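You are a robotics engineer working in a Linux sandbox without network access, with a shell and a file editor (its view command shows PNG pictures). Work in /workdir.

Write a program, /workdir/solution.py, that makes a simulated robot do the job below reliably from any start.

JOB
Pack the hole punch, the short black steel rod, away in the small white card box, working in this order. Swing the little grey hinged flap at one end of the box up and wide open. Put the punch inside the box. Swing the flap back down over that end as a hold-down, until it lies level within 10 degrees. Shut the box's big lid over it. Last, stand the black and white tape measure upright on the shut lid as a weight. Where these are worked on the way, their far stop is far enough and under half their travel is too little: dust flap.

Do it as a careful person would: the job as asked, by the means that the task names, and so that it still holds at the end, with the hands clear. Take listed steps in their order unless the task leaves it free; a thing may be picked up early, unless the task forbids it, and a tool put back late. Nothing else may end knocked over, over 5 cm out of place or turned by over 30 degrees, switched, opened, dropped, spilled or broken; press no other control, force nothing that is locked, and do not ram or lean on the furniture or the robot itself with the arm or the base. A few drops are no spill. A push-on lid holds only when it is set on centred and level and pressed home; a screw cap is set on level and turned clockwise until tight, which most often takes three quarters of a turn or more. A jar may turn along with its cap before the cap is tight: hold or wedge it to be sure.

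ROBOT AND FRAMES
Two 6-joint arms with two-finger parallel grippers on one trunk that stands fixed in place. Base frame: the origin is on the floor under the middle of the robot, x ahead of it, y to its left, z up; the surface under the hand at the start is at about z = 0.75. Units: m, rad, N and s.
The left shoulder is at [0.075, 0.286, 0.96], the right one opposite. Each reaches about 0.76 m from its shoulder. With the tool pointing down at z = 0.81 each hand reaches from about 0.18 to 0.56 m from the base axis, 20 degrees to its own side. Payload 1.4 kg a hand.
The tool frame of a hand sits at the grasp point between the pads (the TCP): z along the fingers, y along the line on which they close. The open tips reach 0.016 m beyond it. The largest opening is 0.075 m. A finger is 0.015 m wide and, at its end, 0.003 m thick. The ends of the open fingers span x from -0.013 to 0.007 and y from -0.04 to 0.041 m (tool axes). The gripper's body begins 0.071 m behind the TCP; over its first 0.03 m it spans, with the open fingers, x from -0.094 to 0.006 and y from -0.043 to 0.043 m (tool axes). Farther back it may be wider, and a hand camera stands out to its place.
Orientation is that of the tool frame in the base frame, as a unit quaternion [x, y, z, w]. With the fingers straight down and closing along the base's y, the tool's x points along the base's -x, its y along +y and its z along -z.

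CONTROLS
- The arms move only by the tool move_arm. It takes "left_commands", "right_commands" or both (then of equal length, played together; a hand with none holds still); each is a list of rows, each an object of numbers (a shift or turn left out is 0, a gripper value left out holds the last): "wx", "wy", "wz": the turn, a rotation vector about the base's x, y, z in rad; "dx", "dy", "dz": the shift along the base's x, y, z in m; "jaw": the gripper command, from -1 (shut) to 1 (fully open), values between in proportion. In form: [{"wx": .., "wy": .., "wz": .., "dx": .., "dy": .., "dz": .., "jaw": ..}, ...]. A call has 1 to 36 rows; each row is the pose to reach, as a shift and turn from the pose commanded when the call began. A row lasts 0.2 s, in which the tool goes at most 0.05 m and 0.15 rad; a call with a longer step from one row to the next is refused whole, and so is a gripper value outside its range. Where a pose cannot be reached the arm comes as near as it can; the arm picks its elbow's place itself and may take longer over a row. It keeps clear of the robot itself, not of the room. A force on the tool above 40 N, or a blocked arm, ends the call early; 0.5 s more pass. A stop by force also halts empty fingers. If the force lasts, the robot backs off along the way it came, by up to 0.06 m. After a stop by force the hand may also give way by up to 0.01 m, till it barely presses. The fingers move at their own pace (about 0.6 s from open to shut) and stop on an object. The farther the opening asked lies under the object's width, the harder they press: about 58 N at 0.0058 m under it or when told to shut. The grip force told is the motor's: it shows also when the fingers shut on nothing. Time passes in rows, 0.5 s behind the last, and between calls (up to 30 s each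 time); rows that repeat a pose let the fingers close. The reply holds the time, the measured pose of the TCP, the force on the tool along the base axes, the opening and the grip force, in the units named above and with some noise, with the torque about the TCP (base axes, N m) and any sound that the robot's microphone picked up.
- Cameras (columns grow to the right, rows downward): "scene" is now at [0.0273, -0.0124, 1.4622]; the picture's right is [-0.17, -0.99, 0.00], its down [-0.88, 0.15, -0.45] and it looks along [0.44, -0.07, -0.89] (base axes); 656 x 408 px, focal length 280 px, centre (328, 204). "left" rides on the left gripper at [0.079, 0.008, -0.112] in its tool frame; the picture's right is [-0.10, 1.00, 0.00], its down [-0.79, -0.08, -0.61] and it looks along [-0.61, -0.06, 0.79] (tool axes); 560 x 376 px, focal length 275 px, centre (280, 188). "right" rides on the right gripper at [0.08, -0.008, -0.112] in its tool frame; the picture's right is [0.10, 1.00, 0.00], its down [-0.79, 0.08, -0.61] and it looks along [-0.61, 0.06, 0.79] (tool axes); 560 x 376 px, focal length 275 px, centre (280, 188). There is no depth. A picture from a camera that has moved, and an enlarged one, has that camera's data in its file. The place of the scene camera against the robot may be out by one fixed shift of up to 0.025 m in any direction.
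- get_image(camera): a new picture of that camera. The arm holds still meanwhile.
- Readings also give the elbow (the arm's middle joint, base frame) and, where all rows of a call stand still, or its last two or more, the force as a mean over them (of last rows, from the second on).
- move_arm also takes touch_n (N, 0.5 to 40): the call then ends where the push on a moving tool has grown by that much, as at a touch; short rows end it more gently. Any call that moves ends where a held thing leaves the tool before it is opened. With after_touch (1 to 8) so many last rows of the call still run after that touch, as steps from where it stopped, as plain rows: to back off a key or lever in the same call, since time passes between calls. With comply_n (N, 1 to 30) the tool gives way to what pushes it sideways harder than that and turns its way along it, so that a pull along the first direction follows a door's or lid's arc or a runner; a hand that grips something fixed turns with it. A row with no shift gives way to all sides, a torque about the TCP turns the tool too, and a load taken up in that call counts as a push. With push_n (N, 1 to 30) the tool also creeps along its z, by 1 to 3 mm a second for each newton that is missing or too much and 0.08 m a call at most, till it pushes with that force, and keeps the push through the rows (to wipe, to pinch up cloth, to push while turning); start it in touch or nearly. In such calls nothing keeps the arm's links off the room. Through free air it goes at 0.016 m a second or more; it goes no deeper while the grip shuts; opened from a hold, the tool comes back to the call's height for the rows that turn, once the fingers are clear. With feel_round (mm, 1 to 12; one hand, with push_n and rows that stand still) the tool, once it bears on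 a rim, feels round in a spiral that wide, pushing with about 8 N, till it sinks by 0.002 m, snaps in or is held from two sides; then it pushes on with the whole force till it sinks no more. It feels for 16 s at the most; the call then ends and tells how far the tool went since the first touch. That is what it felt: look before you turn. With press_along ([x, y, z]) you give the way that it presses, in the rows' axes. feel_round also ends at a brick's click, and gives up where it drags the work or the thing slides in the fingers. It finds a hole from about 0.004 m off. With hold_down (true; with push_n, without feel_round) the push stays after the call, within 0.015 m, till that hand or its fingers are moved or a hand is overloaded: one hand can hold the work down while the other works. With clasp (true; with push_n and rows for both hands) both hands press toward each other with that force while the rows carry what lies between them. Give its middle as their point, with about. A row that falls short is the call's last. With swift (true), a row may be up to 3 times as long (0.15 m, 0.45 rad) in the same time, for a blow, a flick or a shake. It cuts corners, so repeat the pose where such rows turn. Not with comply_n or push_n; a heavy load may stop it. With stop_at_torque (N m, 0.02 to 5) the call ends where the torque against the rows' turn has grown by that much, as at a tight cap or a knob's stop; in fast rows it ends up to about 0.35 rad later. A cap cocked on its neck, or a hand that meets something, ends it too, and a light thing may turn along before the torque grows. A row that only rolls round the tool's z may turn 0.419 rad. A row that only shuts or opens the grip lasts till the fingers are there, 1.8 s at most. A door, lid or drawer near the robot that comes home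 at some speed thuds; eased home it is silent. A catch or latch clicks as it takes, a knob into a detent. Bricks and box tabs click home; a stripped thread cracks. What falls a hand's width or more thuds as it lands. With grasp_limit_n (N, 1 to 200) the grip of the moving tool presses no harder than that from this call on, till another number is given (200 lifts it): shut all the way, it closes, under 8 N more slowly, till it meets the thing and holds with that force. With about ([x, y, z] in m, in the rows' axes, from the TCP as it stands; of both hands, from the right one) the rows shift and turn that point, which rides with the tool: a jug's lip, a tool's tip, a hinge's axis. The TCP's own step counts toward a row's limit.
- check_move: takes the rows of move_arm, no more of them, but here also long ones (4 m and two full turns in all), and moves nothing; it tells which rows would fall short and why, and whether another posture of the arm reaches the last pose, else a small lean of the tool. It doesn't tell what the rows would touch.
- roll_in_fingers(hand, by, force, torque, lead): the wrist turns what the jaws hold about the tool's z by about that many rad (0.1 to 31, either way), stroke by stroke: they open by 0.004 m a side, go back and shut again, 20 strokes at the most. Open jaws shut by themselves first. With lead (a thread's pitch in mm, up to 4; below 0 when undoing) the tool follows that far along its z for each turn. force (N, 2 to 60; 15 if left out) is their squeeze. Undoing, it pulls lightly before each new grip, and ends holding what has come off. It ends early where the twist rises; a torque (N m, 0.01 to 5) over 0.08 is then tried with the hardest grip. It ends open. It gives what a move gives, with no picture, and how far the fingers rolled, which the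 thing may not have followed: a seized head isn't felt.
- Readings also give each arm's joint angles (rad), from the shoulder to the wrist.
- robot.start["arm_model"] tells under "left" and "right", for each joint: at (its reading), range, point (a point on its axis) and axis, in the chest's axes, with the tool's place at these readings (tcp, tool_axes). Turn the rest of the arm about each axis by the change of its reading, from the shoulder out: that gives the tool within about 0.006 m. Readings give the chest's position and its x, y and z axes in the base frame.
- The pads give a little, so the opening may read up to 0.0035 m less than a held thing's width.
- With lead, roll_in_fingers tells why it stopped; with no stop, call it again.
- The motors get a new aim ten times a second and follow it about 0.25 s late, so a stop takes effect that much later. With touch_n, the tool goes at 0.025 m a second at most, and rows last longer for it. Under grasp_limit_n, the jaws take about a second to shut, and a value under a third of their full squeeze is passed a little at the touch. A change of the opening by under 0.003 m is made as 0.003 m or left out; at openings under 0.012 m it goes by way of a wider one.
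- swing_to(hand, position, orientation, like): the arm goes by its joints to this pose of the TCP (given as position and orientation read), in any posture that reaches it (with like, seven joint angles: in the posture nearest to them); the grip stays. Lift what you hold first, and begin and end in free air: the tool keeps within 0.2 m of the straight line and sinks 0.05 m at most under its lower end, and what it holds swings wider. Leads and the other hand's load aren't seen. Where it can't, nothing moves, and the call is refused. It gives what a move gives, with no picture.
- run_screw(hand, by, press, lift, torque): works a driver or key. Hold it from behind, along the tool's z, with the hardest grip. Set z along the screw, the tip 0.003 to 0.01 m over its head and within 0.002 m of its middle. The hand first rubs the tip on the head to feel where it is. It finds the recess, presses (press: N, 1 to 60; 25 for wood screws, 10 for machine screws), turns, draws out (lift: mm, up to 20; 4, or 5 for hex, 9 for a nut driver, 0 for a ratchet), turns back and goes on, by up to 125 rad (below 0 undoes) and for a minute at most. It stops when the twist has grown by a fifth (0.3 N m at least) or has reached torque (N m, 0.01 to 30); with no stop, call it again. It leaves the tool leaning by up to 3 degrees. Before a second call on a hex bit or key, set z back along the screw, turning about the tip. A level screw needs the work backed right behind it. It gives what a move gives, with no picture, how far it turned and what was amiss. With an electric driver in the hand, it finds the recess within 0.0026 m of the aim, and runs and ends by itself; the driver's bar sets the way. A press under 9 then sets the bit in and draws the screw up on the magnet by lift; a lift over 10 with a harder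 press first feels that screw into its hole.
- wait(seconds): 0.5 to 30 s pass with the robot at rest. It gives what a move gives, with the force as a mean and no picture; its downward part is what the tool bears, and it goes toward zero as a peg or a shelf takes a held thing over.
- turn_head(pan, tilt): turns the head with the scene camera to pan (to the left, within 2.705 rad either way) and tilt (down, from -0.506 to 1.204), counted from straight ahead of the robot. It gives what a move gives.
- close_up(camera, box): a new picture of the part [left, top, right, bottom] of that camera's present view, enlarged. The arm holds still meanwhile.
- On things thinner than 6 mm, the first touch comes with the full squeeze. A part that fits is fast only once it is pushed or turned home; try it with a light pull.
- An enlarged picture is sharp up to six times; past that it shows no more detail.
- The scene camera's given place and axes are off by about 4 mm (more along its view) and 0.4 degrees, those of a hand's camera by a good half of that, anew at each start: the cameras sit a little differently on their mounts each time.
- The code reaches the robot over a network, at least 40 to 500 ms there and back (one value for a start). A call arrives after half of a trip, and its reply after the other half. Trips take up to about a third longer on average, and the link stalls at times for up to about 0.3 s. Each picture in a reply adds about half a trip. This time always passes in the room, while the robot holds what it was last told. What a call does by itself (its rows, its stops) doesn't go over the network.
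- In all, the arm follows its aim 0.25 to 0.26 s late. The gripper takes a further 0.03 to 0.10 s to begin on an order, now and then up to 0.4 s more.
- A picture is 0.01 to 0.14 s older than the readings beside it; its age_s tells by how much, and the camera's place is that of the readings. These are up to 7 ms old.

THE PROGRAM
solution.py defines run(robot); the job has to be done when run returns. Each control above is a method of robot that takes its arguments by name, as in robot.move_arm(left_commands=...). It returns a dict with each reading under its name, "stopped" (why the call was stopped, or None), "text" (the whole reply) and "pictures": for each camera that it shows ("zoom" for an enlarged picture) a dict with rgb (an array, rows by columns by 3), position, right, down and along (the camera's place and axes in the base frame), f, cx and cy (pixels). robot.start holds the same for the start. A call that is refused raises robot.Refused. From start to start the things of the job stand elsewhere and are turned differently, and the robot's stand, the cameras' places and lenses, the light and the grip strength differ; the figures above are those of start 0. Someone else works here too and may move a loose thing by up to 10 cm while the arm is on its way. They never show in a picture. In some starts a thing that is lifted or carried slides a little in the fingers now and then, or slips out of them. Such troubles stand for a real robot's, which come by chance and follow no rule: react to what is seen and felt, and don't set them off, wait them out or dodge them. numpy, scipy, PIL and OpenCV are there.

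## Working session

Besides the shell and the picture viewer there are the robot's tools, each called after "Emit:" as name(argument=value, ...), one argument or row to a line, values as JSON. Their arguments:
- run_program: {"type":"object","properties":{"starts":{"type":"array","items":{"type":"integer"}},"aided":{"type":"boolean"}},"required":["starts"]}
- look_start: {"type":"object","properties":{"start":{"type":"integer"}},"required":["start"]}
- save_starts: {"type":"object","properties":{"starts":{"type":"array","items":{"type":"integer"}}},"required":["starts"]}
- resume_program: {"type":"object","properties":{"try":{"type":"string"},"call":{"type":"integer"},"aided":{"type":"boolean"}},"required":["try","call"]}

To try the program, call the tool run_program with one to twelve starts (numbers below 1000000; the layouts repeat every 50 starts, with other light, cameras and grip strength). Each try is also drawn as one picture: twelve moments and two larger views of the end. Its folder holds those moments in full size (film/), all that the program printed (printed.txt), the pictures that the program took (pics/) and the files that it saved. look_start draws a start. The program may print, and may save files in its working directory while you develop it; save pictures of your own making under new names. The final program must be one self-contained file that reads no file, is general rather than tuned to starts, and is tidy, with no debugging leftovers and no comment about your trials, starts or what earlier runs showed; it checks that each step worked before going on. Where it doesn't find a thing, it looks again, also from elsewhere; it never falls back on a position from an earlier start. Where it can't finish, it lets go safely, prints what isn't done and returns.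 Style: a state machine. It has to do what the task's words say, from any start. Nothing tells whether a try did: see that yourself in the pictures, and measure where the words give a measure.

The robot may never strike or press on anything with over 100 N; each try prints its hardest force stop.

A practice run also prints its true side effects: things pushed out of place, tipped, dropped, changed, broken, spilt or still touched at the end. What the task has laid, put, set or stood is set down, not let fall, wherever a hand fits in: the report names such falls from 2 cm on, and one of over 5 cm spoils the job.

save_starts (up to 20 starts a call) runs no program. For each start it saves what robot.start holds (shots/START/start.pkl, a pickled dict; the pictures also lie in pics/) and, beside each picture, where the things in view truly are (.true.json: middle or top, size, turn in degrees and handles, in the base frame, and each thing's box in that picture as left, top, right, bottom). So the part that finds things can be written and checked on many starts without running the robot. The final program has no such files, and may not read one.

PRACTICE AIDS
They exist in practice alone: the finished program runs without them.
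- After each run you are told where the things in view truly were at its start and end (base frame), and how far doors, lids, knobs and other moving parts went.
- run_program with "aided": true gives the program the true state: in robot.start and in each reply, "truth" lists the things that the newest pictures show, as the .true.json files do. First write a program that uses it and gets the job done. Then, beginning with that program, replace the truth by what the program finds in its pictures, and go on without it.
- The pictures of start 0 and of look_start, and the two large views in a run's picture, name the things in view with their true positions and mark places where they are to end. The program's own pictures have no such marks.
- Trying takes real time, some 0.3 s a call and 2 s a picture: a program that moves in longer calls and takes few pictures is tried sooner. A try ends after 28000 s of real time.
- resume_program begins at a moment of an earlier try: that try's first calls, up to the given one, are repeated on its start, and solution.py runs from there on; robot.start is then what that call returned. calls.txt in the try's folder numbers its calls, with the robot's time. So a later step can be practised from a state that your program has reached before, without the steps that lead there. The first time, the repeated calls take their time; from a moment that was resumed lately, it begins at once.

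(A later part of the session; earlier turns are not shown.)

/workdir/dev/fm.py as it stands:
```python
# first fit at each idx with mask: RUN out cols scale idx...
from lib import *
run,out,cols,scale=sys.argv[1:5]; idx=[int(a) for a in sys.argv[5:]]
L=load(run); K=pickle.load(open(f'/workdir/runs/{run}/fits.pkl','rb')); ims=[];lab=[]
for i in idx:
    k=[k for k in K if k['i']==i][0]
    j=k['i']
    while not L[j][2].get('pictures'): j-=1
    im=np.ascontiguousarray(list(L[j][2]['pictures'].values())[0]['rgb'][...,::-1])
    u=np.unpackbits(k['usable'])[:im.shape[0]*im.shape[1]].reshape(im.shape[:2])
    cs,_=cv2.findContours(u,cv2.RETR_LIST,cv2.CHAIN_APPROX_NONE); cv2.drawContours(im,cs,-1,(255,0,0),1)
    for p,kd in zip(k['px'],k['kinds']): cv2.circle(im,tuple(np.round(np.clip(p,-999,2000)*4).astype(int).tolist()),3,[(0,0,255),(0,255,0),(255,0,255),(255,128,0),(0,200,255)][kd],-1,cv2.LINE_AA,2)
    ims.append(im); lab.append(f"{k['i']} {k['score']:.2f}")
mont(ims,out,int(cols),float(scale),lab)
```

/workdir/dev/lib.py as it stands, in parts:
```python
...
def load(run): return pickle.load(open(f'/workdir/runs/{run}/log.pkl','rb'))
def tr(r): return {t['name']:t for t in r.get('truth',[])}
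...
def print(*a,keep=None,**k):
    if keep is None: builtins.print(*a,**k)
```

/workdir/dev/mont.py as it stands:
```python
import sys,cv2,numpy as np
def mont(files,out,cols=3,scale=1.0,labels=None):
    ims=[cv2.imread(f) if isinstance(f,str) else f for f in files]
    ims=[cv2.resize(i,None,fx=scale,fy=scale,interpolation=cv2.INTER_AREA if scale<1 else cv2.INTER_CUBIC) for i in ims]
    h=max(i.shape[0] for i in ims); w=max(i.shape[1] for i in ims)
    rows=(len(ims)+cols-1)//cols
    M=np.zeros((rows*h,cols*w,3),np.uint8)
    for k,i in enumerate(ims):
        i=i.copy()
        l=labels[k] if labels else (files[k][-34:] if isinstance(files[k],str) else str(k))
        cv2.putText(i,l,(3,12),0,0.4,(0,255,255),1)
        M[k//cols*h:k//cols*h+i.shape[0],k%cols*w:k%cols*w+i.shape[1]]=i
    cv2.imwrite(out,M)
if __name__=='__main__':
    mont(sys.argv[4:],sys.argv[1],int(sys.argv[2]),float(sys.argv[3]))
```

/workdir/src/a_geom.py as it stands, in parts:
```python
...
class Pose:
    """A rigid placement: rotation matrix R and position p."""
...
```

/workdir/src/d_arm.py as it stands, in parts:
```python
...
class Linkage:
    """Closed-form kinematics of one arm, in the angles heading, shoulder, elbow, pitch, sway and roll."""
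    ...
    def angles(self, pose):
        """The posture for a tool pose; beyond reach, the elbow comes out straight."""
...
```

Emit:
run_program(
  starts=[52,67,69,87,104,110,82,83,75,111,121,129],
  aided=true,
)

```text
start 52: the program ran to its end; ended at 293 s after 147 calls; force stops 0; side effects: none; picture: runs/022_start52/film.png
truly, at the start (base frame, m): dust flap middle [0.43, 0.014, 0.812], turned to -0.0 degrees (shut -5.0, open 130.0); hole punch middle [0.382, -0.227, 0.756], turned 0.0 degrees; small white box top [0.385, 0.045, 0.753], turned -37.0 degrees; box lid middle [0.423, 0.096, 0.86], turned to 110.0 degrees (shut 0.0, open 150.0); tape measure middle [0.341, 0.299, 0.783], turned -7.0 degrees; small box middle [0.385, 0.045, 0.781], turned -37.0 degrees; marking pen middle [0.313, 0.4, 0.755], turned -90.0 degrees; wrist strap tab middle [0.55, 0.057, 0.753], turned -90.0 degrees; strap end middle [0.55, 0.024, 0.752], turned to 0.0 degrees (shut -70.0, open 70.0); new wrist strap middle [0.55, -0.066, 0.752]
truly, at the end (base frame, m): small white box top [0.385, 0.044, 0.753], turned -37.0 degrees; box lid middle [0.381, 0.038, 0.813], turned to -0.0 degrees (shut 0.0, open 150.0); tape measure middle [0.384, 0.042, 0.849], turned 1.0 degrees; small box middle [0.385, 0.044, 0.781], turned -37.0 degrees; marking pen middle [0.313, 0.4, 0.755], turned -90.0 degrees; polish sponge middle [0.555, -0.34, 0.766]
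truly, parts that move: dust flap turns from -5 (shut) to 130 (open) degrees: -0 at the start, -5 to 130 on the way, -5 at the end; box lid turns from 0 (shut) to 150 (open) degrees: 110 at the start, -0 to 110.1 on the way, -0 at the end; strap end turns from -70 (shut) to 70 (open) degrees: 0 at the start, 0 to 0 on the way, 0 at the end; strap end turns from -70 (shut) to 70 (open) degrees: 0 at the start, 0 to 0 on the way, 0 at the end; strap end turns from -70 (shut) to 70 (open) degrees: -0 at the start, -0 to -0 on the way, -0 at the end; pouch mouth turns from 0 (shut) to 26 (open) degrees: -0 at the start, -0 to -0 on the way, -0 at the end; zip slider slides from 0 (shut) to 127 (open) mm: 0 at the start, 0 to 0 on the way, 0 at the end
[9] RAISE_FLAP: the left arm stopped: left hand out of reach, approached as far as the arm can

start 67: the program ran to its end; ended at 252 s after 140 calls; force stops 0; side effects: none; picture: runs/022_start67/film.png
truly, at the start (base frame, m): dust flap middle [0.435, 0.004, 0.812], turned to -0.0 degrees (shut -5.0, open 130.0); hole punch middle [0.332, -0.227, 0.756], turned 0.0 degrees; small white box top [0.395, 0.041, 0.753], turned -45.0 degrees; box lid middle [0.44, 0.087, 0.86], turned to 110.0 degrees (shut 0.0, open 150.0); tape measure middle [0.367, 0.273, 0.783], turned -27.0 degrees; small box middle [0.395, 0.041, 0.781], turned -45.0 degrees; new wrist strap middle [0.5, -0.066, 0.752]; marking pen middle [0.263, 0.4, 0.755], turned -90.0 degrees; polish sponge middle [0.505, -0.34, 0.766]; ring tab middle [0.644, 0.21, 0.753], turned 10.0 degrees; leather blank middle [0.663, 0.176, 0.751], turned -90.0 degrees; polish tin middle [0.6, -0.36, 0.759], turned -90.0 degrees
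truly, at the end (base frame, m): small white box top [0.399, 0.04, 0.753], turned -43.0 degrees; box lid middle [0.394, 0.034, 0.813], turned to -0.0 degrees (shut 0.0, open 150.0); tape measure middle [0.401, 0.038, 0.849], turned -1.0 degrees; small box middle [0.399, 0.04, 0.781], turned -43.0 degrees; marking pen middle [0.263, 0.4, 0.755], turned -90.0 degrees; polish sponge middle [0.505, -0.34, 0.766]; strapless pouch middle [0.538, 0.508, 0.776], turned -87.0 degrees; pouch mouth middle [0.545, 0.508, 0.793], turned to -0.0 degrees (shut 0.0, open 26.0)
truly, parts that move: dust flap turns from -5 (shut) to 130 (open) degrees: -0 at the start, -5 to 129.4 on the way, -5 at the end; box lid turns from 0 (shut) to 150 (open) degrees: 110 at the start, -0 to 110.1 on the way, -0 at the end; pouch mouth turns from 0 (shut) to 26 (open) degrees: -0 at the start, -0 to -0 on the way, -0 at the end; strap end turns from -70 (shut) to 70 (open) degrees: -0 at the start, -0 to -0 on the way, 0 at the end; strap end turns from -70 (shut) to 70 (open) degrees: 0 at the start, 0 to 0 on the way, 0 at the end; strap end turns from -70 (shut) to 70 (open) degrees: -0 at the start, -0 to -0 on the way, -0 at the end

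start 69: the program ran to its end; ended at 241 s after 146 calls; force stops 0; side effects: none; picture: runs/022_start69/film.png
truly, at the start (base frame, m): dust flap middle [0.495, 0.002, 0.812], turned to -0.0 degrees (shut -5.0, open 130.0); hole punch middle [0.482, -0.227, 0.756], turned 0.0 degrees; small white box top [0.451, 0.034, 0.753], turned -39.0 degrees; box lid middle [0.491, 0.084, 0.86], turned to 110.0 degrees (shut 0.0, open 150.0); tape measure middle [0.482, 0.33, 0.783], turned 100.0 degrees; small box middle [0.451, 0.034, 0.781], turned -39.0 degrees; marking pen middle [0.413, 0.4, 0.755], turned -90.0 degrees
truly, at the end (base frame, m): small white box top [0.456, 0.03, 0.753], turned -38.0 degrees; box lid middle [0.451, 0.024, 0.813], turned to -0.0 degrees (shut 0.0, open 150.0); tape measure middle [0.456, 0.028, 0.849], turned 75.0 degrees; small box middle [0.456, 0.03, 0.781], turned -38.0 degrees; marking pen middle [0.413, 0.4, 0.755], turned -90.0 degrees
truly, parts that move: dust flap turns from -5 (shut) to 130 (open) degrees: -0 at the start, -5 to 128.9 on the way, -5 at the end; box lid turns from 0 (shut) to 150 (open) degrees: 110 at the start, -0 to 110.1 on the way, -0 at the end; strap end turns from -70 (shut) to 70 (open) degrees: 0 at the start, 0 to 0 on the way, 0 at the end; strap end turns from -70 (shut) to 70 (open) degrees: 0 at the start, 0 to 0 on the way, 0 at the end; strap end turns from -70 (shut) to 70 (open) degrees: -0 at the start, -0 to -0 on the way, -0 at the end; pouch mouth turns from 0 (shut) to 26 (open) degrees: -0 at the start, -0 to -0 on the way, -0 at the end; zip slider slides from 0 (shut) to 127 (open) mm: 0 at the start, 0 to 0 on the way, 0 at the end

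start 87: the program ran to its end; ended at 330 s after 196 calls; force stops 0; side effects: none; picture: runs/022_start87/film.png
truly, at the start (base frame, m): dust flap middle [0.344, -0.049, 0.812], turned to -0.0 degrees (shut -5.0, open 130.0); hole punch middle [0.382, -0.227, 0.756], turned 0.0 degrees; small white box top [0.371, -0.002, 0.753], turned -122.0 degrees; box lid middle [0.426, -0.036, 0.86], turned to 110.0 degrees (shut 0.0, open 150.0); tape measure middle [0.455, 0.35, 0.783], turned -36.0 degrees; small box middle [0.371, -0.002, 0.781], turned -122.0 degrees; new wrist strap middle [0.55, -0.066, 0.752]; strap end middle [0.55, 0.024, 0.752], turned to 0.0 degrees (shut -70.0, open 70.0); wrist strap tab middle [0.55, 0.057, 0.753], turned -90.0 degrees; polish sponge middle [0.555, -0.34, 0.766]; marking pen middle [0.313, 0.4, 0.755], turned -90.0 degrees
truly, at the end (base frame, m): dust flap middle [0.343, -0.053, 0.811], turned to -5.0 degrees (shut -5.0, open 130.0); box lid middle [0.363, -0.002, 0.813], turned to -0.0 degrees (shut 0.0, open 150.0); tape measure middle [0.371, -0.003, 0.849], turned 1.0 degrees; small box middle [0.369, -0.005, 0.781], turned -121.0 degrees; marking pen middle [0.313, 0.4, 0.755], turned -90.0 degrees; polish sponge middle [0.555, -0.34, 0.766]
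truly, parts that move: dust flap turns from -5 (shut) to 130 (open) degrees: -0 at the start, -5 to 119.5 on the way, -5 at the end; box lid turns from 0 (shut) to 150 (open) degrees: 110 at the start, -0 to 110.1 on the way, -0 at the end; strap end turns from -70 (shut) to 70 (open) degrees: 0 at the start, 0 to 0 on the way, 0 at the end; pouch mouth turns from 0 (shut) to 26 (open) degrees: -0 at the start, -0 to -0 on the way, -0 at the end
[80] LAY_PUNCH: the right arm stopped: stopped in row 5 (right hand): the held thing left the tool; the commanded pose is now the measured one

start 104: the program ran to its end; ended at 278 s after 168 calls; force stops 0; side effects: none; picture: runs/022_start104/film.png
truly, at the start (base frame, m): dust flap middle [0.502, 0.015, 0.812], turned to -0.0 degrees (shut -5.0, open 130.0); hole punch middle [0.432, -0.228, 0.756], turned 0.0 degrees; small white box top [0.496, 0.069, 0.753], turned -86.0 degrees; box lid middle [0.56, 0.073, 0.86], turned to 110.0 degrees (shut 0.0, open 150.0); tape measure middle [0.437, 0.23, 0.783], turned -88.0 degrees; small box middle [0.496, 0.069, 0.781], turned -86.0 degrees; marking pen middle [0.363, 0.4, 0.755], turned -90.0 degrees; new wrist strap middle [0.6, -0.066, 0.752]
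truly, at the end (base frame, m): box lid middle [0.492, 0.062, 0.813], turned to -0.0 degrees (shut 0.0, open 150.0); tape measure middle [0.504, 0.067, 0.849], turned 0.0 degrees; small box middle [0.499, 0.062, 0.781], turned -84.0 degrees; marking pen middle [0.363, 0.4, 0.755], turned -90.0 degrees
truly, parts that move: dust flap turns from -5 (shut) to 130 (open) degrees: -0 at the start, -2.2 to 129.5 on the way, -2.2 at the end; box lid turns from 0 (shut) to 150 (open) degrees: 110 at the start, -0 to 110.2 on the way, -0 at the end; pouch mouth turns from 0 (shut) to 26 (open) degrees: -0 at the start, -0 to -0 on the way, -0 at the end; strap end turns from -70 (shut) to 70 (open) degrees: -0 at the start, -0 to -0 on the way, 0 at the end; strap end turns from -70 (shut) to 70 (open) degrees: 0 at the start, 0 to 0 on the way, 0 at the end; strap end turns from -70 (shut) to 70 (open) degrees: -0 at the start, -0 to -0 on the way, -0 at the end
[29] OPEN_FLAP: the right arm stopped: stopped in row 11 (right hand): the held thing left the tool; the commanded pose is now the measured one

start 110: the program ran to its end; ended at 271 s after 176 calls; force stops 0; side effects: none; picture: runs/022_start110/film.png
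truly, at the start (base frame, m): dust flap middle [0.328, -0.105, 0.812], turned to -0.0 degrees (shut -5.0, open 130.0); hole punch middle [0.332, -0.277, 0.756], turned 0.0 degrees; small white box top [0.318, -0.052, 0.753], turned -81.0 degrees; box lid middle [0.381, -0.042, 0.86], turned to 110.0 degrees (shut 0.0, open 150.0); tape measure middle [0.391, 0.252, 0.783], turned -174.0 degrees; small box middle [0.318, -0.052, 0.781], turned -81.0 degrees; wrist strap tab middle [0.5, 0.007, 0.753], turned -90.0 degrees; new wrist strap middle [0.5, -0.116, 0.752]; marking pen middle [0.263, 0.35, 0.755], turned -90.0 degrees
truly, at the end (base frame, m): box lid middle [0.317, -0.075, 0.813], turned to -0.0 degrees (shut 0.0, open 150.0); tape measure middle [0.325, -0.079, 0.849], turned -180.0 degrees; small box middle [0.324, -0.074, 0.781], turned -79.0 degrees; marking pen middle [0.263, 0.35, 0.755], turned -90.0 degrees; polish sponge middle [0.505, -0.39, 0.766]; strapless pouch middle [0.538, 0.458, 0.776], turned -87.0 degrees; pouch mouth middle [0.545, 0.458, 0.793], turned to -0.0 degrees (shut 0.0, open 26.0)
truly, parts that move: dust flap turns from -5 (shut) to 130 (open) degrees: -0 at the start, -5 to 130 on the way, -5 at the end; box lid turns from 0 (shut) to 150 (open) degrees: 110 at the start, -0 to 110.1 on the way, -0 at the end; pouch mouth turns from 0 (shut) to 26 (open) degrees: -0 at the start, -0 to -0 on the way, -0 at the end; strap end turns from -70 (shut) to 70 (open) degrees: 0 at the start, 0 to 0 on the way, 0 at the end
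[136] STAND_TAPE: the left arm stopped: stopped in row 7 (left hand): the held thing left the tool; the commanded pose is now the measured one

start 82: the program ran to its end; ended at 267 s after 180 calls; force stops 0; side effects: none; picture: runs/022_start82/film.png
truly, at the start (base frame, m): dust flap middle [0.389, -0.104, 0.812], turned to -0.0 degrees (shut -5.0, open 130.0); hole punch middle [0.382, -0.277, 0.756], turned 0.0 degrees; small white box top [0.343, -0.076, 0.753], turned -34.0 degrees; box lid middle [0.378, -0.023, 0.86], turned to 110.0 degrees (shut 0.0, open 150.0); tape measure middle [0.449, 0.146, 0.783], turned 38.0 degrees; small box middle [0.343, -0.076, 0.781], turned -34.0 degrees; polish sponge middle [0.555, -0.39, 0.766]; marking pen middle [0.313, 0.35, 0.755], turned -90.0 degrees; new wrist strap middle [0.55, -0.116, 0.752]; wrist strap tab middle [0.55, 0.007, 0.753], turned -90.0 degrees; strap end middle [0.55, -0.026, 0.752], turned to 0.0 degrees (shut -70.0, open 70.0)
truly, at the end (base frame, m): box lid middle [0.345, -0.083, 0.813], turned to -0.0 degrees (shut 0.0, open 150.0); tape measure middle [0.351, -0.071, 0.849], turned -1.0 degrees; small box middle [0.348, -0.076, 0.781], turned -31.0 degrees; marking pen middle [0.313, 0.35, 0.755], turned -90.0 degrees; polish sponge middle [0.555, -0.39, 0.766]
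truly, parts that move: dust flap turns from -5 (shut) to 130 (open) degrees: -0 at the start, -5 to 130 on the way, -5 at the end; box lid turns from 0 (shut) to 150 (open) degrees: 110 at the start, -0 to 110.4 on the way, -0 at the end; strap end turns from -70 (shut) to 70 (open) degrees: 0 at the start, 0 to 0 on the way, 0 at the end; pouch mouth turns from 0 (shut) to 26 (open) degrees: -0 at the start, -0 to -0 on the way, -0 at the end
[135] STAND_TAPE: the left arm stopped: stopped in row 5 (left hand): the held thing left the tool; the commanded pose is now the measured one

start 83: the program ran to its end; ended at 270 s after 159 calls; force stops 0; side effects: none; picture: runs/022_start83/film.png
truly, at the start (base frame, m): dust flap middle [0.537, -0.079, 0.812], turned to -0.0 degrees (shut -5.0, open 130.0); hole punch middle [0.432, -0.228, 0.756], turned 0.0 degrees; small white box top [0.523, -0.027, 0.753], turned -78.0 degrees; box lid middle [0.586, -0.013, 0.86], turned to 110.0 degrees (shut 0.0, open 150.0); tape measure middle [0.498, 0.4, 0.783], turned 170.0 degrees; small box middle [0.523, -0.027, 0.781], turned -78.0 degrees; new wrist strap middle [0.6, -0.066, 0.752]; marking pen middle [0.363, 0.4, 0.755], turned -90.0 degrees; wrist strap tab middle [0.6, 0.057, 0.753], turned -90.0 degrees; polish sponge middle [0.605, -0.34, 0.766]
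truly, at the end (base frame, m): box lid middle [0.521, -0.042, 0.813], turned to -0.0 degrees (shut 0.0, open 150.0); tape measure middle [0.536, -0.04, 0.849], turned 179.0 degrees; small box middle [0.528, -0.041, 0.781], turned -77.0 degrees; marking pen middle [0.363, 0.4, 0.755], turned -90.0 degrees
truly, parts that move: dust flap turns from -5 (shut) to 130 (open) degrees: -0 at the start, -5 to 130 on the way, -5 at the end; box lid turns from 0 (shut) to 150 (open) degrees: 110 at the start, -0 to 110.1 on the way, -0 at the end; pouch mouth turns from 0 (shut) to 26 (open) degrees: -0 at the start, -0 to -0 on the way, -0 at the end; strap end turns from -70 (shut) to 70 (open) degrees: -0 at the start, -0 to -0 on the way, -0 at the end; zip slider slides from 0 (shut) to 127 (open) mm: 0 at the start, 0 to 0 on the way, 0 at the end

start 75: the program ran to its end; ended at 274 s after 153 calls; force stops 0; side effects: none; picture: runs/022_start75/film.png
truly, at the start (base frame, m): dust flap middle [0.43, -0.06, 0.812], turned to -0.0 degrees (shut -5.0, open 130.0); hole punch middle [0.482, -0.228, 0.756], turned 0.0 degrees; small white box top [0.463, -0.017, 0.753], turned -130.0 degrees; box lid middle [0.512, -0.058, 0.86], turned to 110.0 degrees (shut 0.0, open 150.0); tape measure middle [0.463, 0.188, 0.783], turned 10.0 degrees; small box middle [0.463, -0.017, 0.781], turned -130.0 degrees; marking pen middle [0.413, 0.4, 0.755], turned -90.0 degrees
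truly, at the end (base frame, m): dust flap middle [0.424, -0.066, 0.811], turned to -5.0 degrees (shut -5.0, open 130.0); box lid middle [0.453, -0.019, 0.813], turned to -0.0 degrees (shut 0.0, open 150.0); tape measure middle [0.463, -0.026, 0.849], turned -45.0 degrees; small box middle [0.459, -0.024, 0.781], turned -131.0 degrees; marking pen middle [0.413, 0.4, 0.755], turned -90.0 degrees
truly, parts that move: dust flap turns from -5 (shut) to 130 (open) degrees: -0 at the start, -5 to 130 on the way, -5 at the end; box lid turns from 0 (shut) to 150 (open) degrees: 110 at the start, -0 to 110.3 on the way, -0 at the end; strap end turns from -70 (shut) to 70 (open) degrees: 0 at the start, 0 to 0 on the way, 0 at the end; pouch mouth turns from 0 (shut) to 26 (open) degrees: -0 at the start, -0 to -0 on the way, -0 at the end

start 111: the program ran to its end; ended at 318 s after 191 calls; force stops 0; side effects: ring box tipped; ring box was pushed out of place; ring box was dropped, not set down; picture: runs/022_start111/film.png
truly, at the start (base frame, m): dust flap middle [0.434, 0.0, 0.812], turned to -0.0 degrees (shut -5.0, open 130.0); hole punch middle [0.432, -0.228, 0.756], turned 0.0 degrees; small white box top [0.428, 0.054, 0.753], turned -86.0 degrees; box lid middle [0.492, 0.058, 0.86], turned to 110.0 degrees (shut 0.0, open 150.0); tape measure middle [0.508, 0.372, 0.783], turned -114.0 degrees; small box middle [0.428, 0.054, 0.781], turned -86.0 degrees; marking pen middle [0.363, 0.4, 0.755], turned -90.0 degrees; new wrist strap middle [0.6, -0.066, 0.752]
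truly, at the end (base frame, m): dust flap middle [0.411, 0.103, 0.069], turned to 127.7 degrees (shut -5.0, open 130.0); hole punch middle [0.578, -0.041, 0.758], turned 73.0 degrees; box lid middle [0.425, 0.199, 0.011], turned to 127.4 degrees (shut 0.0, open 150.0); tape measure middle [0.508, 0.372, 0.783], turned -114.0 degrees; small box middle [0.339, 0.155, 0.054], turned -63.0 degrees; marking pen middle [0.363, 0.4, 0.755], turned -90.0 degrees
truly, parts that move: dust flap turns from -5 (shut) to 130 (open) degrees: -0 at the start, -0 to 128.6 on the way, 127.7 at the end; box lid turns from 0 (shut) to 150 (open) degrees: 110 at the start, 110 to 150 on the way, 127.4 at the end; strap end turns from -70 (shut) to 70 (open) degrees: 0 at the start, 0 to 0 on the way, -0 at the end; strap end turns from -70 (shut) to 70 (open) degrees: -0 at the start, -0 to -0 on the way, -0 at the end; strap end turns from -70 (shut) to 70 (open) degrees: -0 at the start, -0 to -0 on the way, -0 at the end; strap end turns from -70 (shut) to 70 (open) degrees: -0 at the start, -0 to -0 on the way, -0 at the end; pouch mouth turns from 0 (shut) to 26 (open) degrees: -0 at the start, -0 to -0 on the way, -0 at the end
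[72] LAY_PUNCH: the right arm stopped: stopped in row 9 (right hand): the held thing left the tool; the commanded pose is now the measured one
[82] TAKE_PUNCH: the right hand does not see the thing where it was
[89] TAKE_PUNCH: the right hand does not see the thing where it was
[124] LAY_PUNCH: the left hand does not see the thing where it was
[132] RECOVER: the box is not to be seen
[140] RECOVER: the box is not to be seen
[148] RECOVER: the box is not to be seen
[156] RECOVER: the box is not to be seen
[164] RECOVER: the box is not to be seen
[172] RECOVER: the box is not to be seen
[191] Not done: put the punch in the box; swing the flap back down; shut the lid; stand the tape measure on the lid

start 121: the program ran to its end; ended at 281 s after 151 calls; force stops 0; side effects: none; picture: runs/022_start121/film.png
truly, at the start (base frame, m): dust flap middle [0.412, -0.073, 0.812], turned to -0.0 degrees (shut -5.0, open 130.0); hole punch middle [0.382, -0.277, 0.756], turned 0.0 degrees; small white box top [0.377, -0.031, 0.753], turned -52.0 degrees; box lid middle [0.428, 0.008, 0.86], turned to 110.0 degrees (shut 0.0, open 150.0); tape measure middle [0.394, 0.168, 0.783], turned 177.0 degrees; small box middle [0.377, -0.031, 0.781], turned -52.0 degrees; new wrist strap middle [0.55, -0.116, 0.752]; marking pen middle [0.313, 0.35, 0.755], turned -90.0 degrees; polish sponge middle [0.555, -0.39, 0.766]
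truly, at the end (base frame, m): box lid middle [0.379, -0.029, 0.813], turned to -0.0 degrees (shut 0.0, open 150.0); tape measure middle [0.386, -0.026, 0.849], turned -179.0 degrees; small box middle [0.385, -0.025, 0.781], turned -54.0 degrees; marking pen middle [0.313, 0.35, 0.755], turned -90.0 degrees; polish sponge middle [0.555, -0.39, 0.766]
truly, parts that move: dust flap turns from -5 (shut) to 130 (open) degrees: -0 at the start, -5 to 130 on the way, -5 at the end; box lid turns from 0 (shut) to 150 (open) degrees: 110 at the start, -0 to 110.1 on the way, -0 at the end; strap end turns from -70 (shut) to 70 (open) degrees: 0 at the start, 0 to 0 on the way, 0 at the end; strap end turns from -70 (shut) to 70 (open) degrees: 0 at the start, 0 to 0 on the way, 0 at the end; strap end turns from -70 (shut) to 70 (open) degrees: -0 at the start, -0 to -0 on the way, -0 at the end; pouch mouth turns from 0 (shut) to 26 (open) degrees: -0 at the start, -0 to -0 on the way, -0 at the end

start 129: the program ran to its end; ended at 243 s after 144 calls; force stops 0; side effects: none; picture: runs/022_start129/film.png
truly, at the start (base frame, m): dust flap middle [0.461, -0.034, 0.812], turned to -0.0 degrees (shut -5.0, open 130.0); hole punch middle [0.382, -0.177, 0.756], turned 0.0 degrees; small white box top [0.447, 0.018, 0.753], turned -78.0 degrees; box lid middle [0.51, 0.032, 0.86], turned to 110.0 degrees (shut 0.0, open 150.0); tape measure middle [0.44, 0.433, 0.783], turned -151.0 degrees; small box middle [0.447, 0.018, 0.781], turned -78.0 degrees; new wrist strap middle [0.55, -0.016, 0.752]; wrist strap tab middle [0.55, 0.107, 0.753], turned -90.0 degrees; polish sponge middle [0.555, -0.29, 0.766]; marking pen middle [0.313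, 0.45, 0.755], turned -90.0 degrees
truly, at the end (base frame, m): box lid middle [0.444, 0.021, 0.813], turned to -0.0 degrees (shut 0.0, open 150.0); tape measure middle [0.454, 0.029, 0.849], turned -105.0 degrees; small box middle [0.451, 0.023, 0.781], turned -77.0 degrees; marking pen middle [0.313, 0.45, 0.755], turned -90.0 degrees; polish sponge middle [0.555, -0.29, 0.766]
truly, parts that move: dust flap turns from -5 (shut) to 130 (open) degrees: -0 at the start, -5 to 130 on the way, -5 at the end; box lid turns from 0 (shut) to 150 (open) degrees: 110 at the start, -0 to 111.4 on the way, -0 at the end; strap end turns from -70 (shut) to 70 (open) degrees: -0 at the start, -0 to -0 on the way, 0 at the end; pouch mouth turns from 0 (shut) to 26 (open) degrees: -0 at the start, -0 to -0 on the way, -0 at the end; zip slider slides from 0 (shut) to 127 (open) mm: 0 at the start, 0 to 0 on the way, 0 at the end
```

```bash
cd /workdir; python3 dev/ok.py 022; grep -v lower runs/022_start111/notes.txt | awk -F'[][]' '$2>=55 && $2<=126' | cut -c1-130
```

```text
022_start52 R!ROPLBCSTU al0.8 bs0.93 w0.91 box1 punch[7,-2,10] f-5.0 l-0.0 tape[0,-2,99] t1 [9] RAISE_FLAP: the left arm stopped: left hand out of reach, approached as far as the arm
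022_start67 ROPLBCSTU al0.61 bs0.91 w0.91 box4 punch[8,-1,10] f-5.0 l-0.0 tape[3,0,99] t1
022_start69 ROPLBCSTU al0.77 bs0.93 w0.91 box6 punch[1,11,10] f-5.0 l-0.0 tape[1,-2,99] t1
022_start75 ROPLBCSTU al0.78 bs0.89 w0.85 box8 punch[-5,1,10] f-5.0 l-0.0 tape[-1,4,99] t1
022_start82 ROPLBCSTU!TU al0.85 bs0.92 w0.91 box5 punch[5,4,10] f-5.0 l-0.0 tape[0,6,99] t1 [135] STAND_TAPE: the left arm stopped: stopped in row 5 (left hand): the held thing left 
022_start83 ROPLBCSTU al0.68 bs0.87 w0.65 box15 punch[2,22,10] f-5.0 l-0.0 tape[1,8,99] t1
022_start87 ROOOPL!PLBCSTU al0.79 bs0.92 w0.69 box4 punch[-3,5,10] f-5.0 l-0.0 tape[-3,1,99] t1 [80] LAY_PUNCH: the right arm stopped: stopped in row 5 (right hand): the held thing left 
022_start104 RO!OPLBCSTU al0.73 bs0.78 w0.68 box8 punch[-3,18,10] f-2.2 l-0.0 tape[-4,5,99] t1 [29] OPEN_FLAP: the right arm stopped: stopped in row 11 (right hand): the held thing left
022_start110 RROPLBCSTU!TU al0.8 bs0.93 w0.5 box23 punch[0,3,10] f-5.0 l-0.0 tape[5,0,99] t1 [136] STAND_TAPE: the left arm stopped: stopped in row 7 (left hand): the held thing left 
022_start111 ROOPL!P!P!PL!!!!!!X al0.04 bs0.88 w0.58 box135 punch[283,124,8] f127.7 l127.4 tape[-117,249,33] t1 [72] LAY_PUNCH: the right arm stopped: stopped in row 9 (right hand): the held thing left  [82] TAKE_PUNCH: the right hand does not see the thing where it was [89] TAKE_PUNCH: the right hand does not see the thing where it was [124] LAY_PUNCH: the left hand does not see the thing where it was
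022_start121 ROPLBCSTU al0.74 bs0.93 w0.91 box10 punch[1,2,10] f-5.0 l-0.0 tape[1,0,99] t1
022_start129 ROPLBCSTU al0.75 bs0.88 w0.76 box6 punch[2,1,10] f-5.0 l-0.0 tape[-5,4,99] t1
[56]   align right [ 0.4 -2.2 -1.3] [-0.1 -0.   0. ] 0.9 1.0
[71]  STATE LAY_PUNCH
[72] LAY_PUNCH: the right arm stopped: stopped in row 9 (right hand): the held thing left the tool; the commanded pose is now the 
[72]  STATE RECOVER
[73]  STATE CHECK
[75]   examine [0.354 0.094 0.751] -95 0.89
[76]   angle [(28, 130), (1, 97), (0, 94), (-1, 91), (-2, 100)]
[76]   BOX [0.354 0.094 0.75 ] -95.2 flap 130 lid 110 0.89 0.7513
[76]  STATE FIND_PUNCH
[77]   examine [ 0.409 -0.186  0.755] -89 0.11
[78]   examine [ 0.444 -0.19   0.755] -32 0.13
[78]   punch [ 0.444 -0.19   0.755] -32 0.13 1.0 False
[80]   examine [ 0.573 -0.034  0.758] 148 0.88
[80]   punch [ 0.573 -0.034  0.758] 148 0.88 1.0 True
[80]  STATE TAKE_PUNCH
[80]   way right 0.64 0.25
[82]   align right [-2.4  2.  -1.7] [-0.  -0.   0.5] 0.05 1.0
[82] TAKE_PUNCH: the right hand does not see the thing where it was
[82]  STATE RECOVER
[83]  STATE CHECK
[85]   examine [0.353 0.093 0.754] -95 0.88
[86]   angle [(29, 130), (1, 97), (0, 94), (-1, 91), (-2, 100)]
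[86]   BOX [0.354 0.094 0.75 ] -95.1 flap 130 lid 112 0.89 0.7504
[86]  STATE FIND_PUNCH
[87]   examine [ 0.572 -0.034  0.758] 148 0.88
[87]   punch [ 0.572 -0.034  0.758] 148 0.88 1.0 True
[87]  STATE TAKE_PUNCH
[87]   way right 0.58 0.25
[89]   align right [-12.6 -13.7  -1.3] [-0.  -0.   0.6] 0.04 1.0
[89] TAKE_PUNCH: the right hand does not see the thing where it was
[89]  STATE RECOVER
[90]  STATE CHECK
[92]   examine [0.352 0.093 0.756] -95 0.86
[93]   angle [(23, 130), (1, 97), (0, 94), (0, 91), (-2, 100)]
[93]   BOX [0.353 0.093 0.75 ] -95.3 flap 130 lid 112 0.89 0.752
[93]  STATE FIND_PUNCH
[94]   examine [ 0.572 -0.034  0.758] 148 0.89
[94]   punch [ 0.572 -0.034  0.758] 148 0.89 1.0 True
[94]  STATE TAKE_PUNCH
[94]   way left 0.88 0.02
[96]   align left [-10.1  13.9 -11.2] [ 0.8  0.9 -5.5] 0.67 0.86
[98]   align left [-4.5 -6.6 27.3] [-0.3 -0.6  0.2] 0.83 1.0
[100]   align left [-3.3 -1.3  4. ] [-0.1 -0.2  0.1] 0.88 1.0
[102]   align left [ 0.1 -1.  -0.1] [-0.  -0.   0.3] 0.88 1.0
[122]  STATE LAY_PUNCH
[124]   align left [22.8 50.9 44.6] [ 1.5 -1.3  7.6] 0.32 0.37
[124] LAY_PUNCH: the left hand does not see the thing where it was
[124]  STATE RECOVER
[126]   examine [0.329 0.069 0.75 ] -91 0.3
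```

View /workdir/runs/022_start111/film.png

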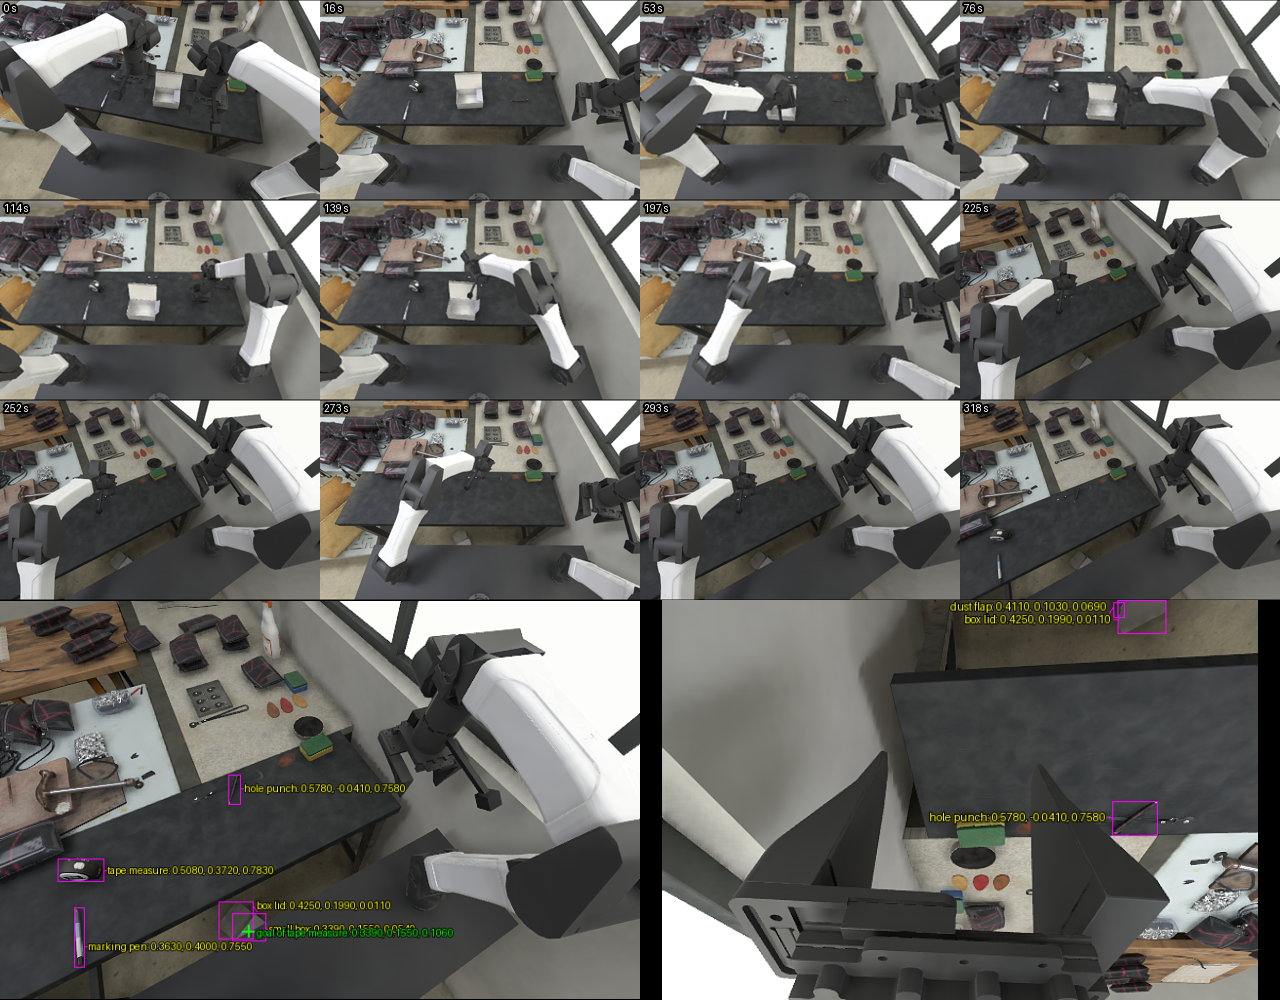

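```bash
cd /workdir; cat > dev/t17.py <<'EOF'
from lib import *
run=sys.argv[1]; L=load(run); st=L[0][2]; K={s:Linkage(st['arm_model'][s],st['chest position']) for s in ('left','right')}
for i in range(int(sys.argv[2]),int(sys.argv[3])):
    n,kw,r=L[i]; T=tr(r); side='left' if 'left_commands' in kw else 'right' if 'right_commands' in kw else None
    s=''
    if side:
        p=Pose(Rotation.from_quat(r[side+'_orientation']).as_matrix(),r[side+'_position'])
        s=f"{side} rows {len(kw[side+'_commands'])} tcp {p.p.round(3)} z {p.R[:,2].round(2)} x {p.R[:,0].round(2)} wrist {p(K[side].wrist_in_tool).round(3)} elbow {np.round(r[side+'_elbow'],3)} ang {K[side].angles(p).round(2)}"
    print(i,n[:5],s,'box',T.get('small box',{}).get('centre'),'punch',T.get('hole punch',{}).get('centre'))
print(K['left'].lengths,K['left'].wrist_in_tool)
EOF
python3 dev/t17.py 022_start111 70 104; grep BOX runs/022_start111/notes.txt | head -5; cd dev; python3 fm.py 022_start111 a.png 3 1 82 89 96 98 100 124
```

```text
70 move_ right rows 4 tcp [ 0.429 -0.234  0.767] z [-0.01  0.32 -0.95] x [ 0.03 -0.95 -0.32] wrist [ 0.43  -0.245  0.939] elbow [ 0.234 -0.274  1.173] ang [ 0.15  0.63  1.63  0.84 -0.32 -1.45] box [0.359, 0.091, 0.781] punch [0.43, -0.228, 0.756]
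71 move_ right rows 2 tcp [ 0.423 -0.235  0.787] z [-0.03  0.31 -0.95] x [ 0.02 -0.95 -0.31] wrist [ 0.427 -0.245  0.958] elbow [ 0.224 -0.276  1.18 ] ang [ 0.15  0.58  1.61  0.93 -0.32 -1.45] box [0.359, 0.091, 0.781] punch [0.423, -0.229, 0.775]
72 move_ right rows 21 tcp [ 0.438 -0.063  0.874] z [ 0.02  0.19 -0.98] x [-0.04 -0.98 -0.19] wrist [ 0.437 -0.052  1.046] elbow [ 0.221 -0.194  1.159] ang [ 0.58  0.72  1.01  1.29 -0.15 -0.94] box [0.359, 0.091, 0.781] punch [0.577, -0.037, 0.757]
73 move_ right rows 4 tcp [ 0.439 -0.063  0.874] z [ 0.02  0.19 -0.98] x [-0.04 -0.98 -0.19] wrist [ 0.437 -0.052  1.046] elbow [ 0.221 -0.194  1.159] ang [ 0.58  0.72  1.01  1.29 -0.15 -0.94] box [0.359, 0.091, 0.781] punch [0.577, -0.037, 0.757]
74 move_ right rows 17 tcp [ 0.216 -0.352  1.032] z [ 0.16 -0.06 -0.98] x [-0.97  0.17 -0.17] wrist [ 0.231 -0.349  1.203] elbow [-0.014 -0.279  1.205] ang [-0.28 -0.38  1.66  1.68  0.02 -0.1 ] box [0.359, 0.091, 0.781] punch [0.577, -0.037, 0.757]
75 close  box [0.359, 0.091, 0.781] punch [0.577, -0.037, 0.757]
76 close  box [0.359, 0.091, 0.781] punch [0.577, -0.037, 0.757]
77 close  box [0.359, 0.091, 0.781] punch [0.577, -0.037, 0.757]
78 close  box [0.359, 0.091, 0.781] punch [0.577, -0.037, 0.757]
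79 get_i  box [0.359, 0.091, 0.781] punch [0.577, -0.037, 0.757]
80 close  box [0.359, 0.091, 0.781] punch [0.577, -0.037, 0.757]
81 move_ right rows 19 tcp [ 0.525 -0.012  0.837] z [ 0.6  -0.25 -0.76] x [-0.61  0.47 -0.64] wrist [0.451 0.008 0.991] elbow [ 0.237 -0.161  1.126] ang [0.67 0.89 0.94 0.9  0.6  1.14] box [0.361, 0.091, 0.784] punch [0.577, -0.037, 0.757]
82 get_i  box [0.361, 0.091, 0.784] punch [0.577, -0.037, 0.757]
83 move_ right rows 4 tcp [ 0.524 -0.012  0.836] z [ 0.6  -0.24 -0.76] x [-0.61  0.47 -0.64] wrist [0.451 0.008 0.991] elbow [ 0.237 -0.161  1.126] ang [0.67 0.89 0.95 0.9  0.6  1.14] box [0.361, 0.091, 0.784] punch [0.577, -0.037, 0.757]
84 move_ right rows 19 tcp [ 0.212 -0.352  1.032] z [ 0.18 -0.04 -0.98] x [-0.97  0.17 -0.18] wrist [ 0.225 -0.353  1.203] elbow [-0.017 -0.275  1.204] ang [-0.31 -0.39  1.67  1.68 -0.02 -0.13] box [0.359, 0.091, 0.781] punch [0.577, -0.037, 0.757]
85 close  box [0.359, 0.091, 0.781] punch [0.577, -0.037, 0.757]
86 close  box [0.359, 0.091, 0.781] punch [0.577, -0.037, 0.757]
87 close  box [0.359, 0.091, 0.781] punch [0.577, -0.037, 0.757]
88 move_ right rows 19 tcp [ 0.525 -0.013  0.836] z [ 0.6  -0.24 -0.76] x [-0.61  0.47 -0.63] wrist [0.451 0.006 0.991] elbow [ 0.237 -0.161  1.127] ang [0.66 0.89 0.95 0.9  0.6  1.13] box [0.361, 0.091, 0.784] punch [0.577, -0.037, 0.757]
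89 get_i  box [0.361, 0.091, 0.784] punch [0.577, -0.037, 0.757]
90 move_ right rows 4 tcp [ 0.524 -0.013  0.836] z [ 0.6  -0.24 -0.76] x [-0.61  0.47 -0.63] wrist [0.451 0.006 0.99 ] elbow [ 0.237 -0.161  1.126] ang [0.67 0.89 0.96 0.89 0.6  1.13] box [0.361, 0.091, 0.784] punch [0.577, -0.037, 0.757]
91 move_ right rows 19 tcp [ 0.213 -0.351  1.033] z [ 0.18 -0.04 -0.98] x [-0.97  0.17 -0.18] wrist [ 0.226 -0.352  1.204] elbow [-0.017 -0.276  1.204] ang [-0.3  -0.39  1.67  1.68 -0.01 -0.12] box [0.359, 0.091, 0.781] punch [0.577, -0.037, 0.757]
92 close  box [0.359, 0.091, 0.781] punch [0.577, -0.037, 0.757]
93 close  box [0.359, 0.091, 0.781] punch [0.577, -0.037, 0.757]
94 close  box [0.359, 0.091, 0.781] punch [0.577, -0.037, 0.757]
95 move_ left rows 23 tcp [ 0.531 -0.009  0.839] z [ 0.56 -0.34 -0.76] x [-0.65  0.4  -0.65] wrist [0.466 0.03  0.993] elbow [0.232 0.185 1.146] ang [-0.59  0.79  1.18  0.47 -0.03 -0.03] box [0.362, 0.091, 0.785] punch [0.577, -0.037, 0.757]
96 get_i  box [0.362, 0.091, 0.785] punch [0.577, -0.037, 0.757]
97 move_ left rows 11 tcp [ 0.562 -0.016  0.79 ] z [ 0.51 -0.37 -0.77] x [-0.62  0.46 -0.63] wrist [0.504 0.026 0.946] elbow [0.266 0.172 1.102] ang [-0.55  1.    0.97  0.48  0.05  0.07] box [0.285, 0.1, 0.799] punch [0.577, -0.037, 0.757]
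98 get_i  box [0.285, 0.1, 0.799] punch [0.577, -0.037, 0.757]
99 move_ left rows 3 tcp [ 0.555 -0.017  0.799] z [ 0.51 -0.37 -0.78] x [-0.62  0.47 -0.63] wrist [0.498 0.024 0.956] elbow [0.261 0.173 1.109] ang [-0.56  0.97  0.99  0.5   0.04  0.06] box [0.281, 0.1, 0.797] punch [0.577, -0.037, 0.757]
100 get_i  box [0.281, 0.1, 0.797] punch [0.577, -0.037, 0.757]
101 move_ left rows 1 tcp [ 0.552 -0.02   0.804] z [ 0.51 -0.38 -0.77] x [-0.62  0.47 -0.63] wrist [0.495 0.022 0.961] elbow [0.259 0.173 1.112] ang [-0.57  0.96  1.    0.51  0.04  0.06] box [0.279, 0.1, 0.796] punch [0.577, -0.037, 0.757]
102 get_i  box [0.279, 0.1, 0.796] punch [0.577, -0.037, 0.757]
103 move_ left rows 1 tcp [ 0.552 -0.02   0.804] z [ 0.51 -0.37 -0.78] x [-0.62  0.46 -0.63] wrist [0.494 0.02  0.961] elbow [0.258 0.172 1.113] ang [-0.57  0.96  1.    0.51  0.03  0.05] box [0.278, 0.1, 0.796] punch [0.577, -0.037, 0.757]
[0.264  0.2523 0.0739] [-0.044   0.     -0.1663]
[6]   BOX [0.423 0.057 0.75 ] -86.2 flap 1 lid 110 0.96 0.7687
[22]   BOX [0.353 0.095 0.75 ] -94.2 flap 64 lid 110 0.92 0.751
[35]   BOX [0.354 0.096 0.75 ] -95.0 flap 109 lid 110 0.88 0.7513
[50]   BOX [0.354 0.094 0.75 ] -95.2 flap 130 lid 110 0.88 0.7512
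[76]   BOX [0.354 0.094 0.75 ] -95.2 flap 130 lid 110 0.89 0.7513
```

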